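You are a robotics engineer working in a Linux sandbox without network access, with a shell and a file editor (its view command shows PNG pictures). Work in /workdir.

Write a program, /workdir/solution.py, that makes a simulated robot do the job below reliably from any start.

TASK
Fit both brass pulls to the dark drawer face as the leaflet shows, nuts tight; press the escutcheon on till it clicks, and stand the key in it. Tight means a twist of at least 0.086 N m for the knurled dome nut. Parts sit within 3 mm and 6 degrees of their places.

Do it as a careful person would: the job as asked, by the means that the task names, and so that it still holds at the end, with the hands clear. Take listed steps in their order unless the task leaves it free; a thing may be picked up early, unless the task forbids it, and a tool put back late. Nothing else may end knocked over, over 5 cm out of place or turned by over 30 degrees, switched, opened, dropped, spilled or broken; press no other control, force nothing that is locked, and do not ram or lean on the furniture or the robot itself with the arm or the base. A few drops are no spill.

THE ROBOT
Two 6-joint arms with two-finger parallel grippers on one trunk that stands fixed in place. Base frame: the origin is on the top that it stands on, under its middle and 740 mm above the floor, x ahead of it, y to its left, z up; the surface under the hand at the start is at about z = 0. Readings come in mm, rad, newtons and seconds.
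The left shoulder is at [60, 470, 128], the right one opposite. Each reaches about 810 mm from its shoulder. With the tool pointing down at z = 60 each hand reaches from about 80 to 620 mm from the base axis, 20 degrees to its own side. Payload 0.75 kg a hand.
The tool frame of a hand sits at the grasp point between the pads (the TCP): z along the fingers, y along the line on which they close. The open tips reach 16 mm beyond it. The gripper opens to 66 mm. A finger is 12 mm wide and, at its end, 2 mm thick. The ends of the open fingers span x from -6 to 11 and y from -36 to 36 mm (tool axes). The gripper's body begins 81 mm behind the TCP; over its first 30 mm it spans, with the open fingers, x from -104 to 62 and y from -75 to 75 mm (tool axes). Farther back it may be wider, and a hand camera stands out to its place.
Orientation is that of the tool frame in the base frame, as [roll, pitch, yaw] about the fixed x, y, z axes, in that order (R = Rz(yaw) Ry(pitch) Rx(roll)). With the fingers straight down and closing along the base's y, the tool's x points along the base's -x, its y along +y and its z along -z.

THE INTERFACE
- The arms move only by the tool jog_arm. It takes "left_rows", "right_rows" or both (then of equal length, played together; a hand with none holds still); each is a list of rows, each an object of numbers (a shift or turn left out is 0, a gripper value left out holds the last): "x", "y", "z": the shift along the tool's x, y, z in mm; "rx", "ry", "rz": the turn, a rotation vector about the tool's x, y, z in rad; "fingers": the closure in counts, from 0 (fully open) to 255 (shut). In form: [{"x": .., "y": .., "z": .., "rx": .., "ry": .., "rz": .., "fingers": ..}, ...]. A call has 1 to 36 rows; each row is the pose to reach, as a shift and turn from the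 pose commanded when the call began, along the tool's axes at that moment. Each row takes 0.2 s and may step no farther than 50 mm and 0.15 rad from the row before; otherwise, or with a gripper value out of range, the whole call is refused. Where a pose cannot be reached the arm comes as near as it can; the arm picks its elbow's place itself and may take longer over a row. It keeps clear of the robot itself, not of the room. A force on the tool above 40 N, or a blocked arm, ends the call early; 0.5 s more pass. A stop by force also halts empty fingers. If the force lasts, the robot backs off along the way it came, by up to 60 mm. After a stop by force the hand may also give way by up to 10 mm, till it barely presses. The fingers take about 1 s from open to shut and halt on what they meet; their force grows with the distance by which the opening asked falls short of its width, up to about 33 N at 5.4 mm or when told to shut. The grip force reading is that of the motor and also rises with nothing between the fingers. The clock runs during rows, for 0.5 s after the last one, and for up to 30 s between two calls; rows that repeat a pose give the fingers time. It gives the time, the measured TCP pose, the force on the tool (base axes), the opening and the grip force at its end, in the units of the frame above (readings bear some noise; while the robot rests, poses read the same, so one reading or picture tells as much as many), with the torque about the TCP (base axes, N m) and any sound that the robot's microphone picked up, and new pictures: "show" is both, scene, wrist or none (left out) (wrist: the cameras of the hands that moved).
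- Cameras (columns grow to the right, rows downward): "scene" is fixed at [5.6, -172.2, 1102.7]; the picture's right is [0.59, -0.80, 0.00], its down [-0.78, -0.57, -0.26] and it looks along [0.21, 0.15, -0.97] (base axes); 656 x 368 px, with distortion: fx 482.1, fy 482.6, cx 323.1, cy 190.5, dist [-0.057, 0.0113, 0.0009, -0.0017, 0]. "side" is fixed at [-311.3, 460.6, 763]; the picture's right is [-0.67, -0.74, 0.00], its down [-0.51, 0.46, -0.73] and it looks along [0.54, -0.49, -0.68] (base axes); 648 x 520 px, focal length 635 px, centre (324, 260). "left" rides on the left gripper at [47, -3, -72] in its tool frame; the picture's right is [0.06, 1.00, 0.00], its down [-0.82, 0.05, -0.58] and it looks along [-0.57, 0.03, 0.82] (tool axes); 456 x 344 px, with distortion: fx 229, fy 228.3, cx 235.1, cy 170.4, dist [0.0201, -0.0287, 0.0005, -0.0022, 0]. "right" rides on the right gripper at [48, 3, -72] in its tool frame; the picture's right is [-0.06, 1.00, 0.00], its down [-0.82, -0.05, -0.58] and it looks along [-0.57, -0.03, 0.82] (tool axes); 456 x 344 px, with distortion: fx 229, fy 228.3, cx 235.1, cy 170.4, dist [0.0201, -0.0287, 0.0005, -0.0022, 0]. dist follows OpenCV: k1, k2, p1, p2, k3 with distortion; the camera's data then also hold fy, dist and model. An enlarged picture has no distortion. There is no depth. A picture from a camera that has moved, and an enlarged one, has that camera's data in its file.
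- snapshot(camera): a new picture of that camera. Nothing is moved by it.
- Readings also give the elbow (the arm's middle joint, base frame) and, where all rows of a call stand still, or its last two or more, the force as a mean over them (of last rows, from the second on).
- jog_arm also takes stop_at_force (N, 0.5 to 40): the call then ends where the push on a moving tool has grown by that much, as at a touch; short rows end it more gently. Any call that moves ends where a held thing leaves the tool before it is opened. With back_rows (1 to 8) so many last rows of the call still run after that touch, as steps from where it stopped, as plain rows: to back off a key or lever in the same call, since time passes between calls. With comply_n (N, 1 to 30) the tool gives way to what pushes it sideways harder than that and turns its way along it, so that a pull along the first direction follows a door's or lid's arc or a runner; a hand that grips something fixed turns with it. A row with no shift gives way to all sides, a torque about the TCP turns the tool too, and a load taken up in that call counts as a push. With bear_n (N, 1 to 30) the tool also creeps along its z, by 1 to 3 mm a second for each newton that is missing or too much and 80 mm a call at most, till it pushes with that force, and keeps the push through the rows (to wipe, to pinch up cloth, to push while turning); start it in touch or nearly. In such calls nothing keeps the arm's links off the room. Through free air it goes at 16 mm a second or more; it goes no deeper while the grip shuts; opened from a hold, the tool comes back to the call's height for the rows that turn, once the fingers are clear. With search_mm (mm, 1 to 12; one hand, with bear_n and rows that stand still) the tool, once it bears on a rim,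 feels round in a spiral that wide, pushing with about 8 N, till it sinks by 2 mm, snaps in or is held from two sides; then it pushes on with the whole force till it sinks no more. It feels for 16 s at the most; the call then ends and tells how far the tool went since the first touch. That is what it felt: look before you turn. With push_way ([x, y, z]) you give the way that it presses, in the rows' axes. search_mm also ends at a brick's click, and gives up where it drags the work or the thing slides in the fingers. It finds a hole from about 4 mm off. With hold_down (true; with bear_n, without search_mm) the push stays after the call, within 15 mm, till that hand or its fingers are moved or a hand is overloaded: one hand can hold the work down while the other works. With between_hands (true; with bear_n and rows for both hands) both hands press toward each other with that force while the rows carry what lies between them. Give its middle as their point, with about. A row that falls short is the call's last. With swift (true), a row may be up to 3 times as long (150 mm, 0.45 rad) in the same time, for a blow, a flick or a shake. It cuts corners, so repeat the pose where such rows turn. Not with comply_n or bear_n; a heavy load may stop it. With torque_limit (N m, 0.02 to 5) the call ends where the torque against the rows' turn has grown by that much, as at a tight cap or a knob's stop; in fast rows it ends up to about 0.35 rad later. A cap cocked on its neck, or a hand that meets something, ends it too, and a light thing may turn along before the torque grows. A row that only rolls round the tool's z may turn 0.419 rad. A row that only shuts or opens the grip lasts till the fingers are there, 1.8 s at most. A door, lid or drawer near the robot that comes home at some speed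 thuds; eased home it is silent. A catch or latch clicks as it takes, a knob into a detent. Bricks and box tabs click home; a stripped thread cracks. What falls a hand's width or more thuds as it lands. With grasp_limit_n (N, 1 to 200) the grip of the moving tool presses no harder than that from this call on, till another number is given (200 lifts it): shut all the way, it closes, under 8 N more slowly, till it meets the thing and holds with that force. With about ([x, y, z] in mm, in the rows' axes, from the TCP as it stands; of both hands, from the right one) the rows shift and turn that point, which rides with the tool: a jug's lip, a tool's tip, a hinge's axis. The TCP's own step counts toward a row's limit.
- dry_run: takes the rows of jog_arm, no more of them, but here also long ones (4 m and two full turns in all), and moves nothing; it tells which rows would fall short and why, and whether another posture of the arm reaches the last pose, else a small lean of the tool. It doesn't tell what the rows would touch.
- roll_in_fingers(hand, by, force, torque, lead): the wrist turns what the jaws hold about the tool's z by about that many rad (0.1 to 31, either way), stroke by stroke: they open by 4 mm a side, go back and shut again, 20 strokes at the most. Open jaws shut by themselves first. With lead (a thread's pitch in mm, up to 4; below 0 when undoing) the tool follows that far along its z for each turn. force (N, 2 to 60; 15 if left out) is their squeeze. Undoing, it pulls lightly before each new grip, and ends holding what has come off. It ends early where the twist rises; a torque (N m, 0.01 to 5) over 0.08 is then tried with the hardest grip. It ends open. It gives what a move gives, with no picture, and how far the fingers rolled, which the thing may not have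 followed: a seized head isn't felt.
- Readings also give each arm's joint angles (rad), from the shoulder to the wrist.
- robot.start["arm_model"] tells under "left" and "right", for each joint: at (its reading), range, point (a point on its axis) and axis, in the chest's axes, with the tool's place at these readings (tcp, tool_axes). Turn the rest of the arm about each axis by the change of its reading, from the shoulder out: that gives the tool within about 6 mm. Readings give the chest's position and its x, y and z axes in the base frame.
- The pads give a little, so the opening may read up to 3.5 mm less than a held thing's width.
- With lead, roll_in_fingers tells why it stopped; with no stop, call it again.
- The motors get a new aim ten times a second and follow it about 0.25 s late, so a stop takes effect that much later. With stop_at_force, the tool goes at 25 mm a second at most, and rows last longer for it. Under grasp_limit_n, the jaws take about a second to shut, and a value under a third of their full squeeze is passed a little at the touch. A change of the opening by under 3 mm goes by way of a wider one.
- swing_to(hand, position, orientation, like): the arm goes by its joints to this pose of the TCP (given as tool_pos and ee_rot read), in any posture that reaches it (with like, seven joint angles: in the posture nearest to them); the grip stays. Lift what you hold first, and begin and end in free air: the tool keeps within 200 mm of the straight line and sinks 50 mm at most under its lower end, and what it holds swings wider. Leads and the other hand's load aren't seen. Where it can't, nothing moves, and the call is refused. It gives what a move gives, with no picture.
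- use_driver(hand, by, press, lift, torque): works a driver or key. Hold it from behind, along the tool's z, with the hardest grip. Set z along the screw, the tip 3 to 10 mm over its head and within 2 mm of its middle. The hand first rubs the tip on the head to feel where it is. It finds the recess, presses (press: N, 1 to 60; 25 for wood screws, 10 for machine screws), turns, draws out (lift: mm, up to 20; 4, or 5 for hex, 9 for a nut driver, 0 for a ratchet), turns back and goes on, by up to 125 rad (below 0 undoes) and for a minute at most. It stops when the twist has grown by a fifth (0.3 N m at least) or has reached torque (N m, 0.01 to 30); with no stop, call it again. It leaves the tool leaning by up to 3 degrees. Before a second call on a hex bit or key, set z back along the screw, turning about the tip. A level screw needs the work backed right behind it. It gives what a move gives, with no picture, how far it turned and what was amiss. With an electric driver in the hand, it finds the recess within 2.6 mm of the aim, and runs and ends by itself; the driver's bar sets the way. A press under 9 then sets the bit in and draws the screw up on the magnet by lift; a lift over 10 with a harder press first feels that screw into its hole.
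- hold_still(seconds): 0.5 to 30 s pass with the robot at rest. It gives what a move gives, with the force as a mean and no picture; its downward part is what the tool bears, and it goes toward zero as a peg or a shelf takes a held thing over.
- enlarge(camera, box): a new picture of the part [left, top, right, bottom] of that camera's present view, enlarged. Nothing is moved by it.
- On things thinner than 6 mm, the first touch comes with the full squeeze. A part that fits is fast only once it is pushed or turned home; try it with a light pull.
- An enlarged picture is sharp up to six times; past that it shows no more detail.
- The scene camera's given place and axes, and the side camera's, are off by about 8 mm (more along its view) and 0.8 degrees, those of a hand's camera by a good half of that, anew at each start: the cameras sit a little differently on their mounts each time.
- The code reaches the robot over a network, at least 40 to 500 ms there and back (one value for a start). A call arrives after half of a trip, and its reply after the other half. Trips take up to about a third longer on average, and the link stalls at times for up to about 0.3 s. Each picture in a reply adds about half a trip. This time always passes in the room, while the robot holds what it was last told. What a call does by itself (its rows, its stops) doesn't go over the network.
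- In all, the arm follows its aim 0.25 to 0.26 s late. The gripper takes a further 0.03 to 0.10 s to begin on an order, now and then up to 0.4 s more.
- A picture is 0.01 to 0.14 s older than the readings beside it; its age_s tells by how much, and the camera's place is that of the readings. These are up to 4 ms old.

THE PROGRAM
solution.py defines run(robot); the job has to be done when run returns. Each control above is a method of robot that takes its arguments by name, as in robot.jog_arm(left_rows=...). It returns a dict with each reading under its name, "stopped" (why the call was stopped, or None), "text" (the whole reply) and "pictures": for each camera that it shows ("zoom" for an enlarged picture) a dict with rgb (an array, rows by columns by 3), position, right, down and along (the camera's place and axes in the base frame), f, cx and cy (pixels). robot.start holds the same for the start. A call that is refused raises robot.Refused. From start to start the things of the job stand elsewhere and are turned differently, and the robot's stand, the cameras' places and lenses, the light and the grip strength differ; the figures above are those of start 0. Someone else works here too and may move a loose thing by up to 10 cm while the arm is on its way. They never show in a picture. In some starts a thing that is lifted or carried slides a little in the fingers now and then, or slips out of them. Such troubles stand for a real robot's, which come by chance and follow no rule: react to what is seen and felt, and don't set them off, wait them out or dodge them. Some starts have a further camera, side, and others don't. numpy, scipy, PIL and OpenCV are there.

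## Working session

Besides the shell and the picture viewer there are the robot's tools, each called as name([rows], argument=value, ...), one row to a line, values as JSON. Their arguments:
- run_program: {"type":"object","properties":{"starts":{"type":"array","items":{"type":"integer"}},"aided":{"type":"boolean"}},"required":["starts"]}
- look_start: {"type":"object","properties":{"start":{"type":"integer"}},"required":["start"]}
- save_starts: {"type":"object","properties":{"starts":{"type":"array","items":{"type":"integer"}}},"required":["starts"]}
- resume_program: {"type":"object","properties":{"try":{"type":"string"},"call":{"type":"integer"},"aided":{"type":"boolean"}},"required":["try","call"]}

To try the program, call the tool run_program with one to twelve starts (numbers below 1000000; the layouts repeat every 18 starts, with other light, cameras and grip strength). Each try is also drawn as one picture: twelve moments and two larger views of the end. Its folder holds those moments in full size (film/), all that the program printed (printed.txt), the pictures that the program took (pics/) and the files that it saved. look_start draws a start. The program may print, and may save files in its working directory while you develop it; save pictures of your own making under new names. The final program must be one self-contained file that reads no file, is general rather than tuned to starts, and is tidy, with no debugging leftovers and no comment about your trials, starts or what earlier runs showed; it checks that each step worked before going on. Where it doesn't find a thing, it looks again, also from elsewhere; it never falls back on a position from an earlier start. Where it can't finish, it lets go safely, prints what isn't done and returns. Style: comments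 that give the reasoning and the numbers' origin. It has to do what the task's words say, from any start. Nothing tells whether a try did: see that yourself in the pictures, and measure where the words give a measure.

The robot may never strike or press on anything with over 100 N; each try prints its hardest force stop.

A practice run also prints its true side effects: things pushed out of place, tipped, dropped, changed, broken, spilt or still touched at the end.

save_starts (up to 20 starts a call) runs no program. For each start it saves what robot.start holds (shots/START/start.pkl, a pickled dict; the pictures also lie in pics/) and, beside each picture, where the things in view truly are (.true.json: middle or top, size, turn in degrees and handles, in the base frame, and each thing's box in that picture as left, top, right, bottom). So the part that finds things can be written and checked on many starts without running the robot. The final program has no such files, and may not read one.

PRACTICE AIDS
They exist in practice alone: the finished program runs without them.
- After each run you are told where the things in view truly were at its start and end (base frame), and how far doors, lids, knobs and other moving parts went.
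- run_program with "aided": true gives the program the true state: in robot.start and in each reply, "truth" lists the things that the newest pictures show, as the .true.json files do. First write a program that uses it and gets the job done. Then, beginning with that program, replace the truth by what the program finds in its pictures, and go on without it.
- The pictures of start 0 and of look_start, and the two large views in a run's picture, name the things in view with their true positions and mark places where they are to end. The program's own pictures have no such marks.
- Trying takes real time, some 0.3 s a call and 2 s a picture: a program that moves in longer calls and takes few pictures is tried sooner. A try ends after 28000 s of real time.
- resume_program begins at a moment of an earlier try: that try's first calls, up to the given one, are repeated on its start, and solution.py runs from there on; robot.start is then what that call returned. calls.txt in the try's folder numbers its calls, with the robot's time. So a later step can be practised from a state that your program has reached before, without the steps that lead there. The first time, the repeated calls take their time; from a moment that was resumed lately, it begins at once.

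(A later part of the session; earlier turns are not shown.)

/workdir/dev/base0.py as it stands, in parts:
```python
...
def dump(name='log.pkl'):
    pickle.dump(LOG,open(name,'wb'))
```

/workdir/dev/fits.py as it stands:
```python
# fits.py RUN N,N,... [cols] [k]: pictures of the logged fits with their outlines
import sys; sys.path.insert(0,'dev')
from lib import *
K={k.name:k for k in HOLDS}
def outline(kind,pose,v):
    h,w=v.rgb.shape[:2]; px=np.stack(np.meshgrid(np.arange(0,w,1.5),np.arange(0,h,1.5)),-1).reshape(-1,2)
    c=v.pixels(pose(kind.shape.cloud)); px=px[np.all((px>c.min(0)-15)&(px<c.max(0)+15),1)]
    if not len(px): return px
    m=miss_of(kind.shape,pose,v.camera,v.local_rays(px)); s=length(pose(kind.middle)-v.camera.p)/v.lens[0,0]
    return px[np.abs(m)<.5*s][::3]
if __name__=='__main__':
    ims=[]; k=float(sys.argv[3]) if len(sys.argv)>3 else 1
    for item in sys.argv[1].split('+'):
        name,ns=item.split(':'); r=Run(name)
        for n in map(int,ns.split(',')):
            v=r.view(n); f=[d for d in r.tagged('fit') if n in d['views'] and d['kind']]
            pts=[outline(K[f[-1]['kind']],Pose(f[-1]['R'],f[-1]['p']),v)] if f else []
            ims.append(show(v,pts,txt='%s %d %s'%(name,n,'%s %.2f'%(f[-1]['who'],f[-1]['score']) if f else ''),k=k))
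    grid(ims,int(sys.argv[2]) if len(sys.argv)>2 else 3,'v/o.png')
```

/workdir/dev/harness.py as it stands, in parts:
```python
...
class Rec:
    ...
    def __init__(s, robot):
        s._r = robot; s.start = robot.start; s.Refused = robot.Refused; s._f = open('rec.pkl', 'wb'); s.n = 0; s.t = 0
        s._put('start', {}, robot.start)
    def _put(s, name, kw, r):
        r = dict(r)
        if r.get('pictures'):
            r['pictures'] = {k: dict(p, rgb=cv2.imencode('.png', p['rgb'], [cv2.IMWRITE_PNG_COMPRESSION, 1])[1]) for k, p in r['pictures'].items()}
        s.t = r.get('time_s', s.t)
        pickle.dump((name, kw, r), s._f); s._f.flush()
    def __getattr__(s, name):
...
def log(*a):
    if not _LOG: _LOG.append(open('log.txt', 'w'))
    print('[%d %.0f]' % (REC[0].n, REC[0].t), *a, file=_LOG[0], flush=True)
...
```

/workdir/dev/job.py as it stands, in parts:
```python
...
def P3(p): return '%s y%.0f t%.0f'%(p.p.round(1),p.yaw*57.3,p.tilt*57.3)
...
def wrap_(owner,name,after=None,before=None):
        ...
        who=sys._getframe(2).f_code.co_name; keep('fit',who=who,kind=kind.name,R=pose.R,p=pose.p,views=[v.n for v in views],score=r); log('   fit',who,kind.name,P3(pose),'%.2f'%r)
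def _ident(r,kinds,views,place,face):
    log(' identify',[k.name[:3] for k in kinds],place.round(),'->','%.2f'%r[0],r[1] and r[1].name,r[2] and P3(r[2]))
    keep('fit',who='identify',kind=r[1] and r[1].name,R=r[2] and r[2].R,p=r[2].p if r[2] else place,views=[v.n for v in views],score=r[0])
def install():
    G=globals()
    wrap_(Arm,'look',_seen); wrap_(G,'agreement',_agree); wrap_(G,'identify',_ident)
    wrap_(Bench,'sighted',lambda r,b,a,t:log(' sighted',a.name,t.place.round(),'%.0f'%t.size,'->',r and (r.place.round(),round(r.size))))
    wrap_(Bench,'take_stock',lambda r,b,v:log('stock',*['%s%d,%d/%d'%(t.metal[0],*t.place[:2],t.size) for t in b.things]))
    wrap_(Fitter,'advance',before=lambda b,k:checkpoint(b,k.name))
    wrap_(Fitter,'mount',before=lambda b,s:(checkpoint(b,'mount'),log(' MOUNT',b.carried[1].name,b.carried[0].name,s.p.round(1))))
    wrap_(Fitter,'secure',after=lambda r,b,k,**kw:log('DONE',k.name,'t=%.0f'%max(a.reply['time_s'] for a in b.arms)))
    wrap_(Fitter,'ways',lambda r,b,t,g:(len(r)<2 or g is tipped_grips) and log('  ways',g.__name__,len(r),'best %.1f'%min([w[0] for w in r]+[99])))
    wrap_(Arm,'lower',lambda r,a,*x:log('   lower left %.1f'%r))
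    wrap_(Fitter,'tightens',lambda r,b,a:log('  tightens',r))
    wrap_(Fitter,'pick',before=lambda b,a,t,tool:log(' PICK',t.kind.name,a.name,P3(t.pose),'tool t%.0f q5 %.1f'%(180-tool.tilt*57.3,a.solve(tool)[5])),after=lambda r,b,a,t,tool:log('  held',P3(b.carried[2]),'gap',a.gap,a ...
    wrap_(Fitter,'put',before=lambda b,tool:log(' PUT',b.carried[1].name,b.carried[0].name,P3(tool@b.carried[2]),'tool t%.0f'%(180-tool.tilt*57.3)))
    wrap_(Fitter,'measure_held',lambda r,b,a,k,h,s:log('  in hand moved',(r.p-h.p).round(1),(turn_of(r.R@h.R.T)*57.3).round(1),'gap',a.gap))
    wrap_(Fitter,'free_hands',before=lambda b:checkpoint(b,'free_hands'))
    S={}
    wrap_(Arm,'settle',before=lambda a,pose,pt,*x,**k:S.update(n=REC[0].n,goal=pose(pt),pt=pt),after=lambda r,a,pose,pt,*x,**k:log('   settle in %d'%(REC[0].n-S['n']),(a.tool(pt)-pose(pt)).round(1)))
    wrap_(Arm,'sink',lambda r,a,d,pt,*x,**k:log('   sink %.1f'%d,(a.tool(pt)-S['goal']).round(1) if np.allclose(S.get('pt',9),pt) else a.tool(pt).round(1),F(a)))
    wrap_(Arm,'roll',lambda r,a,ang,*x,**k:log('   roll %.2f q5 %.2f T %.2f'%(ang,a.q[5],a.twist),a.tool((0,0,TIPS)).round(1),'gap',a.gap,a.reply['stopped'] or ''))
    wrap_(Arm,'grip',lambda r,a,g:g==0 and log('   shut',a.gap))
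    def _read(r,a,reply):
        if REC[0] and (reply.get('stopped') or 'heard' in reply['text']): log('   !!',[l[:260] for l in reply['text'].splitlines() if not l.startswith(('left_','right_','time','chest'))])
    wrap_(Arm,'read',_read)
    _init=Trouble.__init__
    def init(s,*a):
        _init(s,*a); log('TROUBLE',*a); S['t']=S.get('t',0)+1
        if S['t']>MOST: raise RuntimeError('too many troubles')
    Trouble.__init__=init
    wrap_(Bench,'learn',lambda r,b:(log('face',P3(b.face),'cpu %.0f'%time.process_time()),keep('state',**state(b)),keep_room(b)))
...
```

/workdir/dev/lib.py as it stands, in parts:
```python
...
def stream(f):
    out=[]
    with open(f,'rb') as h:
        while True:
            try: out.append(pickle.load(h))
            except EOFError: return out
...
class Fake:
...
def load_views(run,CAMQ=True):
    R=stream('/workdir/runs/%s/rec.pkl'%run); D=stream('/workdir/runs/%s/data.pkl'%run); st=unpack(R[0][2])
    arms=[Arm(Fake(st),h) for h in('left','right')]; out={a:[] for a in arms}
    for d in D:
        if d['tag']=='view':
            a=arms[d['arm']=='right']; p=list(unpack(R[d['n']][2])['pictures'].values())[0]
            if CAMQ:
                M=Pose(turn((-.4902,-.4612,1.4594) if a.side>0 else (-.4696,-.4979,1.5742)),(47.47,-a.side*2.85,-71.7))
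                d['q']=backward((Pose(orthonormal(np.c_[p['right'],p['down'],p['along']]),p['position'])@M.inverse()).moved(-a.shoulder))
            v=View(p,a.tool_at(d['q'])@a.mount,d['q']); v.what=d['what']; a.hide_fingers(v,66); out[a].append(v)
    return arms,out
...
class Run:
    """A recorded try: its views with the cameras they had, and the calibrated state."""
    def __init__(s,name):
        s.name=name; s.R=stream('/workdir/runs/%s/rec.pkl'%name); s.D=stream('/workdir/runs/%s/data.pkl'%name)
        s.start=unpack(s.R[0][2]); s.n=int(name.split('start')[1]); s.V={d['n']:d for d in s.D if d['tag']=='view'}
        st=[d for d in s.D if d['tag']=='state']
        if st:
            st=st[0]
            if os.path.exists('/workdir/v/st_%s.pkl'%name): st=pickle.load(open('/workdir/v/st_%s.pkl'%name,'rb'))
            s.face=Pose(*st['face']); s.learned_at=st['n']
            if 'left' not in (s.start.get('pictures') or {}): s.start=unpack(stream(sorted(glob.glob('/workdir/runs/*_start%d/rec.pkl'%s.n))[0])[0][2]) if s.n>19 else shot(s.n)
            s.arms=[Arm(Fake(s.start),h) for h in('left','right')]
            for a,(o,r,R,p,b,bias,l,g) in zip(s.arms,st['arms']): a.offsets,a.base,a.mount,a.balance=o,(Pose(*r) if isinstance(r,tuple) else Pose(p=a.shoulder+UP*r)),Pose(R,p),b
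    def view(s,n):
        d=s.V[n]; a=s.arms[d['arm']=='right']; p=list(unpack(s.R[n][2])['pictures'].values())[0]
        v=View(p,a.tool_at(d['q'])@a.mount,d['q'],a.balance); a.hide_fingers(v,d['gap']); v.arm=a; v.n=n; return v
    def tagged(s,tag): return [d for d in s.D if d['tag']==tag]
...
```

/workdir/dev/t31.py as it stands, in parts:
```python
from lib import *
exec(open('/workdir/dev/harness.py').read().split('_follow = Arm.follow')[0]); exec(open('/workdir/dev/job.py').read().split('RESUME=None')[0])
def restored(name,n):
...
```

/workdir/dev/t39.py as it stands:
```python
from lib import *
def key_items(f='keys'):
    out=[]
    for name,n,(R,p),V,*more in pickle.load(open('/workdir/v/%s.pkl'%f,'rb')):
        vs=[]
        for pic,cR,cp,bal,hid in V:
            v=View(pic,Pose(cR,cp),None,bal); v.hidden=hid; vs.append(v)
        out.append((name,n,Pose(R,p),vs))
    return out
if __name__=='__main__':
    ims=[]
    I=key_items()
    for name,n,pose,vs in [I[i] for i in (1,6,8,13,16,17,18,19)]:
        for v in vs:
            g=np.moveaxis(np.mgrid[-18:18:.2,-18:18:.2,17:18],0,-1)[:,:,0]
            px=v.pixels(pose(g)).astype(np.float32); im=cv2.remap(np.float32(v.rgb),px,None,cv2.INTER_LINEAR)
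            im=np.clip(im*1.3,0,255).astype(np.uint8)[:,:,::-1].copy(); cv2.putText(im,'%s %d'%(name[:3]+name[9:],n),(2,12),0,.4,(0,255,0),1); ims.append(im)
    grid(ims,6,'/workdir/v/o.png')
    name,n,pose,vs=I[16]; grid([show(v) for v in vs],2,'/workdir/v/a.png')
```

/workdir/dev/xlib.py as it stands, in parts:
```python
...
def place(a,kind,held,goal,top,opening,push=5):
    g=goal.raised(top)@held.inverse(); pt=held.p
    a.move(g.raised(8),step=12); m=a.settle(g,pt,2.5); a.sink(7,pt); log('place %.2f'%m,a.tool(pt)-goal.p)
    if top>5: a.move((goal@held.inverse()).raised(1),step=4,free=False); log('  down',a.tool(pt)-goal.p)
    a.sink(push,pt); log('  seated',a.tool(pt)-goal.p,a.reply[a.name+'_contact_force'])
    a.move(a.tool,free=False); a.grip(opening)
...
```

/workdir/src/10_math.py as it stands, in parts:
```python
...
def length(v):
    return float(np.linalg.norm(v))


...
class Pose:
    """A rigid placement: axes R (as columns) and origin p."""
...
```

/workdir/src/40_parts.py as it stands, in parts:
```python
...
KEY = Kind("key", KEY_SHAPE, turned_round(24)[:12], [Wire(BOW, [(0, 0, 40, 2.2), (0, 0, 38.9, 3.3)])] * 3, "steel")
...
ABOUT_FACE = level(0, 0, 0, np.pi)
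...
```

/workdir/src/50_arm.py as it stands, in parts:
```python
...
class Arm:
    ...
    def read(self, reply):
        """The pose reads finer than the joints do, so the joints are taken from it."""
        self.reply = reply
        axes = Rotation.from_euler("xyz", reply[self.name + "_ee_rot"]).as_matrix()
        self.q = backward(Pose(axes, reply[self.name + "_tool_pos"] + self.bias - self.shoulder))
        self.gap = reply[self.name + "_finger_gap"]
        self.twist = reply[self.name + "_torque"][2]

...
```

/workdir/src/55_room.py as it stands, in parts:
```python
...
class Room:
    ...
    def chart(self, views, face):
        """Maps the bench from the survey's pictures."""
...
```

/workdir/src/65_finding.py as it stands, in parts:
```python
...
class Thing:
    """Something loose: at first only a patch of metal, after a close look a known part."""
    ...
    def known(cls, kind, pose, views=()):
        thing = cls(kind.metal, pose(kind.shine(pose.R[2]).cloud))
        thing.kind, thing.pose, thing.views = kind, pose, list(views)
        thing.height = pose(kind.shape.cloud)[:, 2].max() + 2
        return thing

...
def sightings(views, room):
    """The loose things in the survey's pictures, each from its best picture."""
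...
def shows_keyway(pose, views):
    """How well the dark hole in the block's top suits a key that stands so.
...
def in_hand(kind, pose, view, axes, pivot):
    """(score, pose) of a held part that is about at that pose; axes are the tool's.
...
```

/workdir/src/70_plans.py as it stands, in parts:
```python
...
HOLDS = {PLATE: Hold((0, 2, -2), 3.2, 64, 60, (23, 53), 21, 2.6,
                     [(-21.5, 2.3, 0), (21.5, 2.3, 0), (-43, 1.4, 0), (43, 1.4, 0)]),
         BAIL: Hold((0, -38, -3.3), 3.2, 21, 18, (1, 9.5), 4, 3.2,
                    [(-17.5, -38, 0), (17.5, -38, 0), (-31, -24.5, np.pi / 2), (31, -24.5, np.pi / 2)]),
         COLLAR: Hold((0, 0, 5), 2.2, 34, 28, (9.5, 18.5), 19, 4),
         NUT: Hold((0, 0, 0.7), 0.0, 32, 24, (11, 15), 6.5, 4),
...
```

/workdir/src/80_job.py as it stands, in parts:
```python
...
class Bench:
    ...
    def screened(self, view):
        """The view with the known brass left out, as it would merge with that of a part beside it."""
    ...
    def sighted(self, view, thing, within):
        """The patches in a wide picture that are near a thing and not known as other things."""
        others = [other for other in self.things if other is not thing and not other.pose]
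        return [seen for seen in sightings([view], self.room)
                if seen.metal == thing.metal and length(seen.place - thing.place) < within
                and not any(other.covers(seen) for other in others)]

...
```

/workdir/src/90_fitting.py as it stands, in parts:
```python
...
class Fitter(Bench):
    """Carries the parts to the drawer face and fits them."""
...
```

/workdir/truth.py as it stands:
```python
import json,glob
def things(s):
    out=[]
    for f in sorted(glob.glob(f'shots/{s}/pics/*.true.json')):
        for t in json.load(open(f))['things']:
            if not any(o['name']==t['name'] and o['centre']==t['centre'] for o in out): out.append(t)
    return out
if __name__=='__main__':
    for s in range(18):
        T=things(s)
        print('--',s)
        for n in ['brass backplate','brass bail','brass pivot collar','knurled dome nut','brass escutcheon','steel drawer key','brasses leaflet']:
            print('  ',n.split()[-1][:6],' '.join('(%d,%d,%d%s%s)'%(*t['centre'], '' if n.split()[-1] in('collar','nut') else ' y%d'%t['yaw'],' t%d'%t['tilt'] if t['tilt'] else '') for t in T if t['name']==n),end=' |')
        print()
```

```bash
cd /workdir && sed -i 's/Arm(Fake(st),h)/Arm(Fake(st),h,[])/; s/Arm(Fake(s.start),h)/Arm(Fake(s.start),h,[])/' dev/lib.py && python - <<'E'
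p='/workdir/dev/job.py'; s=open(p).read()
s=s.replace("def _ident(r,kinds,views,place,face):\n","def _ident(r,kinds,views,place,face):\n    place=place.place\n")
s=s.replace("""lambda r,b,a,t:log(' sighted',a.name,t.place.round(),'%.0f'%t.size,'->',r and (r.place.round(),round(r.size))))""","""lambda r,b,v,t,w:(r or w==130) and log(' sighted' if w==130 else ' REST',t.place.round(),'%.0f'%t.size,'->',*['%d,%d/%d'%(*x.place[:2],x.size) for x in r]))""")
s=s.replace("wrap_(Fitter,'tightens',lambda r,b,a:log('  tightens',r))","wrap_(Fitter,'withstands',lambda r,b,a:log('  withstands',r,'fr %.3f'%np.median(a.frictions)))\n    wrap_(Fitter,'press_home',before=lambda b:log(' PRESS'))\n    wrap_(G,'shows_keyway',lambda r,p,v:log('  keyway',P3(p),len(v),'%.0f'%r))")
s=s.replace("MOST=8","MOST=40")
s=s.replace("if not l.startswith(('left_','right_','time','chest'))","if not l.startswith(('left','right','time','chest'))")
open(p,'w').write(s)
p='/workdir/dev/harness.py'; s=open(p).read()
s=s.replace("""cv2.imencode('.png', p['rgb'], [cv2.IMWRITE_PNG_COMPRESSION, 1])[1]""","""cv2.imencode('.png', p['rgb'], [cv2.IMWRITE_PNG_COMPRESSION, 1])[1]""")
s=s.replace("""        pickle.dump((name, kw, r), s._f); s._f.flush()""","""        if s._f.tell() > 35e6: s.k += 1; s._f = open('rec%d.pkl' % s.k, 'wb')
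        pickle.dump((name, kw, r), s._f); s._f.flush()""").replace("s.n = 0; s.t = 0","s.n = 0; s.t = 0; s.k = 0")
open(p,'w').write(s)
p='/workdir/dev/lib.py'; s=open(p).read()
s=s.replace("s.R=stream('/workdir/runs/%s/rec.pkl'%name); s.D","s.R=sum((stream(f) for f in sorted(glob.glob('/workdir/runs/%s/rec*.pkl'%name))),[]); s.D")
open(p,'w').write(s)
E
cd dev; (python t27.py 0 8 > ../v/o1.txt 2>&1 &); cat > t43.py <<'E'
from t39 import *
for f in ('keys','keys_pick'):
    print(f,[round(shows_keyway(p,v)-shows_keyway(p@ABOUT_FACE,v)) for name,n,p,v in key_items(f)])
H=pickle.load(open('/workdir/v/keys_hand.pkl','rb'))
for (name,n,pose,vs),h in zip(key_items('keys_hand'),H):
    s,p=in_hand(KEY,pose,vs[0],h[5],HOLDS[KEY].tips); print(name,n,'%.2f -> %.2f'%(h[4],s),'flipped'*bool(p.R[:,1]@pose.R[:,1]<0),(p.p-pose.p).round(1))
E
python t43.py
cat > t44.py <<'E'
# false remainders on recorded examinations
from lib import *
from fits import K
for name in '024_start25 024_start29 024_start30 024_start34 024_start35 019_start5 021_start5'.split():
    r=Run(name); b=Fitter(Fake(r.start)); b.arms=r.arms; b.face=r.face
    b.room.chart([r.view(n) for n in list(r.V)[:16]],b.face); b.room.open|=b.room.board; k=0
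    for d in r.tagged('fit'):
        if d['who']=='identify' and d['score']>.7 and d['kind']!='key':
            w=max(n for n in r.V if n<d['views'][0]); part=Thing.known(K[d['kind']],Pose(d['R'],d['p'])); b.things=[]
            v=b.screened(r.view(w)); seen=min(sightings([v],b.room),key=lambda s:length(s.place-part.place)-s.size/2); b.things=[part]
            rest=b.sighted(b.screened(v),seen,seen.size/2); k+=1
            if rest: print(name,w,d['kind'],part.place.round(),[(x.place.round(),round(x.size)) for x in rest])
    print(name,k)
E
python t44.py; sleep 20; cat ../v/o1.txt
```

```text
keys [104, 94, 103, 106, 78, 65, 97, 100, 107, 97, 92, 108, 74, 105, 99, 73, 96, 68, 18, 84, 35]
keys_pick [98, 92, 63, 59, 63, 88, 90, 88, 58]
019_start1 180 0.94 -> 0.94  [-0. -0.  0.]
019_start2 167 0.98 -> 0.98  [ 0. -0.  0.]
019_start8 171 0.83 -> 0.84  [ 0.  -0.2  0.6]
021_start0 1000 0.95 -> 0.95  [ 0.  -0.1  0.3]
024_start25 938 0.96 -> 0.96  [ 0.  -0.1  0.3]
024_start29 951 0.86 -> 0.86  [-0.  -0.1  0.1]
024_start30 1011 0.60 -> 0.70 flipped [-0.  -0.1  0.2]
024_start30 1021 0.59 -> 0.68 flipped [-0.  -0.1 -0. ]
024_start30 1025 0.59 -> 0.69 flipped [-0.  -0.  -0.1]
024_start30 1029 0.60 -> 0.69 flipped [ 0. -0. -0.]
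024_start34 1167 0.66 -> 0.66  [ 0.  -0.1  0.1]
024_start34 1175 0.78 -> 0.79  [-0. -0.  0.]
024_start35 972 0.92 -> 0.92  [ 0.  -0.1  0.4]
024_start25 16
024_start29 18
024_start30 19
024_start34 20
024_start35 166 backplate [132. -36.   1.] [(array([140., -86.,  10.]), 14)]
024_start35 17
019_start5 15
021_start5 9
-- 014_start16 [259.9  104.47]
Traceback (most recent call last):
  File "/workdir/dev/t27.py", line 27, in <module>
    th=b.find(kind); ways=ways_to_take(b.room,b.arms,th,square_grips); plan=direct_plan(b.room,th,ways,b.seats[kind])
  File "/workdir/src/80_job.py", line 200, in find
    self.survey()
    ~~~~~~~~~~~^^
  File "/workdir/src/80_job.py", line 129, in survey
    self.take_stock([view for arm in self.arms for view in self.sweep(arm, shift)])
                                                           ~~~~~~~~~~^^^^^^^^^^^^
  File "/workdir/src/80_job.py", line 44, in sweep
    self.use(arm).grip(WIDEST)
    ~~~~~~~~~~~~~~~~~~^^^^^^^^
  File "/workdir/src/50_arm.py", line 353, in grip
    self.send([self.aim] * 2, fingers=int(counts))
    ~~~~~~~~~^^^^^^^^^^^^^^^^^^^^^^^^^^^^^^^^^^^^^
  File "/workdir/src/50_arm.py", line 183, in send
    self.jog(rows, aims[len(rows) - 1])
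    ~~~~~~~~^^^^^^^^^^^^^^^^^^^^^^^^^^^
  File "/workdir/src/50_arm.py", line 162, in jog
    self.read(self.ask(self.robot.jog_arm, **{self.name + "_rows": rows}, **options))
                       ^^^^^^^^^^^^^^^^^^
AttributeError: 'Fake' object has no attribute 'jog_arm'
```

```bash
cd /workdir; wc -l src/*; cat dev/t27.py; cat dev/build.py
```

```text
   123 src/10_math.py
   207 src/20_view.py
   124 src/30_shapes.py
   170 src/40_parts.py
   353 src/50_arm.py
   243 src/55_room.py
   157 src/60_calibration.py
   185 src/65_finding.py
   251 src/70_plans.py
   201 src/80_job.py
   452 src/90_fitting.py
  2466 total
# offline planner test: real charts, truth poses, teleporting arms
from lib import *
import lib,time
from truth import things
def tele(s,*poses,**k):
    for p in poses: s.q=np.clip(s.solve(p),LOWEST,HIGHEST)
Arm.move=tele
def true_pose(kind,t,rng):
    yaw=np.radians(t['yaw']); tilt=np.radians(t['tilt']); c=np.array(t['centre'])
    if kind.round: R=turn(UP*rng.uniform(0,6.3))@turn(X_AXIS*tilt)
    else: R=turn(UP*yaw)@turn(Y_AXIS*tilt*(kind is not KEY)*rng.choice([-1,1]))
    return placed(R,kind.middle,c-(UP*2 if kind is PLATE else 0))
def bench_of(name):
    r=Run(name); b=Fitter(Fake(r.start)); b.arms=r.arms; b.face=r.face
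    V=[r.view(n) for n in r.V if n<=r.learned_at][:16]; b.room.chart(V,b.face); return r,b
if __name__=='__main__':
  for name in LOOKS[int(sys.argv[1]):int(sys.argv[2])]:
    r,b=bench_of(name); rng=np.random.default_rng(1); t0=time.time(); G=b.face@level(round((b.face.p[0]-15)/50)*50+15,round(b.face.p[1]/50)*50,36,-np.pi/2).inverse()
    b.things=[Thing.known(NAMES[t['name']],G@true_pose(NAMES[t['name']],t,rng)) for t in things(r.n) if t['name'] in NAMES]; b.refurnish()
    b.seats={kind:[b.face.moved(b.face.R@at) for at in places] for kind,places in SEATS.items()}; print('--',name,b.face.p[:2])
    def go(arm,pose,what):
        try: b.use(arm); b.room.go(arm,pose)
        except Trouble as e: print('[NOWAY %s %s]'%(what,pose.p.round()),end=' '); tele(arm,pose)
    for kind in SEATS:
        for _ in range(14):
            if not b.seats[kind]: break
            th=b.find(kind); ways=ways_to_take(b.room,b.arms,th,square_grips); plan=direct_plan(b.room,th,ways,b.seats[kind])
            if th.pose and not th.next:
                for a in sorted(b.arms,key=lambda a:length(a.shoulder-th.place)):
                    P=viewpoints(b.room,a,th.place,th.size)
                    if P: go(a,P[0],'view'); go(a,P[1],'view'); break
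                else: print('[NOVIEW]',end=' ')
            if plan:
                c,a,tool,seat=plan; go(a,tool,'pick'); b.things.remove(th); b.refurnish(); go(a,seating(a,kind,tool.inverse()@th.pose,seat),'seat'); b.seats[kind].remove(seat); print('%s:%s%.1f'%(kind.name[:2],a.name[0],c)+('(t%.0f)'%(180-tool.tilt*57.3) if kind is KEY else ''),end=' ')
            else:
                ways=ways or ways_to_take(b.room,b.arms,th,tipped_grips)
                try: a,i,place=resting_plan(b.room,b.arms,kind,[(c,a,t.inverse()@th.pose) for c,a,t in ways],b.seats[kind])
                except Trouble as e: print('[%s %s %s]'%(kind.name,th.place.round(),e),end=' '); b.things.remove(th); b.seats[kind].pop(); continue
                tool=ways[i][2]; go(a,tool,'pick'); b.things.remove(th); b.refurnish(); go(a,place,'put'); n=Thing.known(kind,fallen(kind,place@tool.inverse()@th.pose)); n.next=True; b.things.append(n); b.refurnish()
                print('<%s %s t%.0f(%.0f)>%d,%d t%.0f(%.0f)>'%(kind.name[:2],a.name[0],th.pose.tilt*57.3,180-tool.tilt*57.3,*n.place[:2],n.pose.tilt*57.3,180-place.tilt*57.3),end=' ')
    print('%.0fs'%(time.time()-t0),flush=True)
# build.py [extra dev files...] -> solution.py ; with no args builds the final program
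import sys,glob
s=''.join(open(f).read() for f in sorted(glob.glob('/workdir/src/*.py')))
if len(sys.argv)>1:
    for f in ['dev/harness.py']+sys.argv[1:]: s+='\n'+open('/workdir/'+f).read()
open('/workdir/solution.py','w').write(s); compile(s,'solution.py','exec'); print(len(s.splitlines()),'lines')
```

```bash
cd /workdir; cat src/80_job.py
```

```text
# ---------------------------------------------------------------- knowing the bench

# Poses for the survey, as for fanned(). Between them the two hands see the whole bench.
# They stay above anything on it, and the upper arm never leans back toward the wall.
SWEEP = [(15, 330, 240, 12), (8, 450, 235, 10), (40, 460, 235, 10), (68, 450, 225, 10),
         (58, 320, 240, 12), (75, 230, 260, 25), (96, 258, 255, 16), (0, 230, 260, 25)]
PARKED = (5, 300, 240, 10)
# Calibration views of the studs, as (wrist roll, tilt, distance). Most are close to the
# postures used in fitting; the tilted and far ones tell the joints' errors apart.
STUDIES = [(0, 0, 170), (0, 0.3, 230), (1.2, -0.25, 180), (1.2, 0, 170), (2.5, 0, 175), (1.6, 0.3, 260),
           (0, -0.3, 200), (-1.2, 0, 170), (-1.6, 0.3, 240), (-2.5, 0, 175)]


class Bench:
    """The two arms, the drawer face and the loose things, as far as they are known."""

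    def __init__(self, robot):
        self.sounds = []        # all that the microphone has picked up, word by word
        self.arms = [Arm(robot, name, self.sounds) for name in ("left", "right")]
        self.room = Room(self.arms)
        self.face = None
        self.things = []
        self.fitted = []        # (kind, pose) of the parts on the drawer face

    def park(self, arm):
        if length(arm.tool.p - fanned(arm, *PARKED).p) > 30:
            self.room.go(arm, fanned(arm, *PARKED), rest=0)

    def use(self, arm):
        """Only one arm is ever over the middle of the bench."""
        for other in self.arms:
            if other is not arm:
                self.park(other)
        return arm

    def refurnish(self):
        self.room.furnish([(thing.place, thing.radius, thing.height) for thing in self.things])

    def sweep(self, arm, shift=0.0):
        """The survey's pictures from one hand, with the headings shifted by some degrees."""
        views = []
        self.use(arm).grip(WIDEST)
        for heading, *rest in SWEEP:
            pose = fanned(arm, heading + shift, *rest)
            if self.room.admits(arm, pose):
                self.room.go(arm, pose)
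                views.append(arm.look())
        return views

    def study(self, arm):
        """Wide and enlarged pictures of the studs that the arm can work on."""
        places = [self.face((x, 4, 10)) for x in (-105, 105)]
        places = [place for place in places if length((place - arm.shoulder)[:2]) < 610]
        views = []
        self.use(arm)
        for n, (roll, tilt, distance) in enumerate(STUDIES):
            for place in np.roll(places, n, axis=0):
                heading = angle_about(UP, X_AXIS, place - arm.shoulder)
                pose = sighting_pose(arm, place, heading + roll, tilt, distance)
                if self.room.admits(arm, pose):
                    self.room.go(arm, pose)
                    views += [arm.look(), arm.look(place, 130)]
                    break
        return views

    def learn(self):
        """Surveys the bench, and calibrates both arms against the drawer face."""
        for arm in self.arms:
            arm.anchor()
            self.park(arm)
        survey = {arm: self.sweep(arm) for arm in self.arms}
        fingers = {arm: fit_mount(arm, survey[arm]) for arm in self.arms}
        for arm in self.arms:
            balance_colours(arm, survey[arm])
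        everything = sum(survey.values(), [])
        self.face, _ = calibrate(self.arms, survey, fingers, rough_face(everything), [None])
        self.room.chart(everything, self.face)
        self.things = sightings(everything, self.room)
        self.refurnish()
        views = {arm: survey[arm] + self.study(arm) for arm in self.arms[::-1]}
        self.face, misfit = calibrate(self.arms, views, fingers, self.face, [None, 6, 4, 3, 2])
        if misfit > 1:
            raise Trouble("the pictures of the drawer face do not agree with one another")
        self.room.chart(everything, self.face)
        self.take_stock(everything)
        self.room.open |= self.room.board       # from now on, a part might fall there

    def fixed_brass(self):
        """Points on the studs, the escutcheon's pins and the parts that are fitted."""
        pins = [KEYHOLE + (x, 0, z) for x in (-16, 16) for z in (1, PIN_HEIGHT)]
        return np.concatenate([self.face(np.r_[pins, *(STUDS + UP * z for z in range(2, 22, 3))])]
                              + [pose(kind.shape.cloud) for kind, pose in self.fitted])

    def known_brass(self):
        loose = [thing.pose(thing.kind.shape.cloud) for thing in self.things if thing.pose and thing.metal == "brass"]
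        return np.concatenate([self.fixed_brass()] + loose)

    def screened(self, view):
        """The view with the known brass left out, as it would merge with that of a part beside it."""
        mask = np.zeros(view.hidden.shape, np.uint8)
        points = self.known_brass()
        for pixel, reach in zip(view.pixels(points), np.linalg.norm(points - view.camera.p, axis=1)):
            cv2.circle(mask, np.int32(pixel).tolist(), int(3.8 * view.lens[0, 0] / reach) + 2, 1, -1)
        view.hidden = view.hidden | (mask > 0)
        return view

    def look(self, arm, point=None, size=0.0, metal="brass"):
        view = arm.look(point, size)
        return self.screened(view) if metal == "brass" else view

    def take_stock(self, views):
        self.things = []
        self.things = sightings([self.screened(view) for view in views], self.room)
        self.refurnish()
        # Gloves and stains can pass for steel, and would be given the tall key's berth.
        for thing in sorted(self.things, key=lambda thing: -thing.size):
            if thing.metal == "steel" and thing in self.things:
                if any(other.kind is KEY for other in self.things):
                    self.things.remove(thing)
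                else:
                    self.examine(thing)
        self.refurnish()

    def survey(self):
        """Looks the whole bench over again, from other places than before."""
        shift = DICE.uniform(-8, 8)
        self.take_stock([view for arm in self.arms for view in self.sweep(arm, shift)])

    def approach(self, thing, tilt):
        """Takes the nearest arm that can see the thing to one viewpoint; gives both."""
        for arm in sorted(self.arms, key=lambda arm: length(arm.shoulder - thing.place)):
            poses = viewpoints(self.room, arm, thing.place, thing.size, tilt)
            if poses:
                if self.use(arm).gap < WIDEST - 3:
                    arm.grip(WIDEST)
                self.room.go(arm, poses[0])
                return arm, poses[1]
        raise Trouble("neither arm can get a view of it")

    def sighted(self, view, thing, within):
        """The patches in a wide picture that are near a thing and not known as other things."""
        others = [other for other in self.things if other is not thing and not other.pose]
        return [seen for seen in sightings([view], self.room)
                if seen.metal == thing.metal and length(seen.place - thing.place) < within
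                and not any(other.covers(seen) for other in others)]

    def examine(self, thing):
        """Finds out from close by what a thing is and how it lies, or else forgets it."""
        seen, part = thing, None
        for attempt, tilt in enumerate((0.25 if thing.metal == "steel" else 0.1, 0.4, -0.15)):
            arm, second = self.approach(seen, tilt)
            expected, wide = seen.place, self.look(arm)
            seen = min(self.sighted(wide, thing, 130), default=None,      # it may have been moved by 10 cm
                       key=lambda seen: length(seen.place - thing.place) - seen.size / 2)
            if seen is None:
                if not thing.kind:
                    break
                seen = thing
            elif length(seen.place - expected) < 35:
                field = max(seen.size + 35, 70)
                views = [self.look(arm, seen.place, field)]
                self.room.go(arm, second)
                views.append(self.look(arm, seen.place, field))
                score, kind, pose = identify([kind for kind in HOLDS if seen.may_be(kind)], views, seen, self.face)
                # A neighbour's brass spoils some of a plate's outline, but nothing else fits the rest.
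                if score > 0.7 - 0.08 * attempt * (kind is PLATE):
                    part = Thing.known(kind, oriented(kind, pose, views), views)
                    part.next = thing.next
                    break
        self.things = [other for other in self.things
                       if other is not thing and not (part and part.covers(other) and not other.pose)]
        self.things += [part] if part else []
        # What is left of the patch beside the part is another one that touches it.
        rest = self.sighted(self.screened(wide), seen, seen.size / 2) if part and part.kind is not KEY else []
        self.things += rest
        self.refurnish()
        for other in rest:
            if other in self.things:
                self.examine(other)

    def find(self, kind):
        """A loose part of that kind, with its pose known.

        The one farthest to the side comes first: those in the middle, which either arm
        can take, are best kept for the seats that are left over."""
        for attempt in range(3):
            while True:
                likely = [thing for thing in self.things if thing.may_be(kind)]
                # A bail's thin wire may have shown in pieces only.
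                likely = likely or [thing for thing in self.things if not thing.kind and thing.metal == kind.metal]
                if not likely:
                    break
                thing = max(likely, key=lambda thing: abs(thing.place[1]) + 1000 * thing.next)
                if thing.pose:
                    return thing
                self.examine(thing)
            if attempt < 2:
                self.survey()
        raise Missing(f"no {kind.name} is to be found")
```

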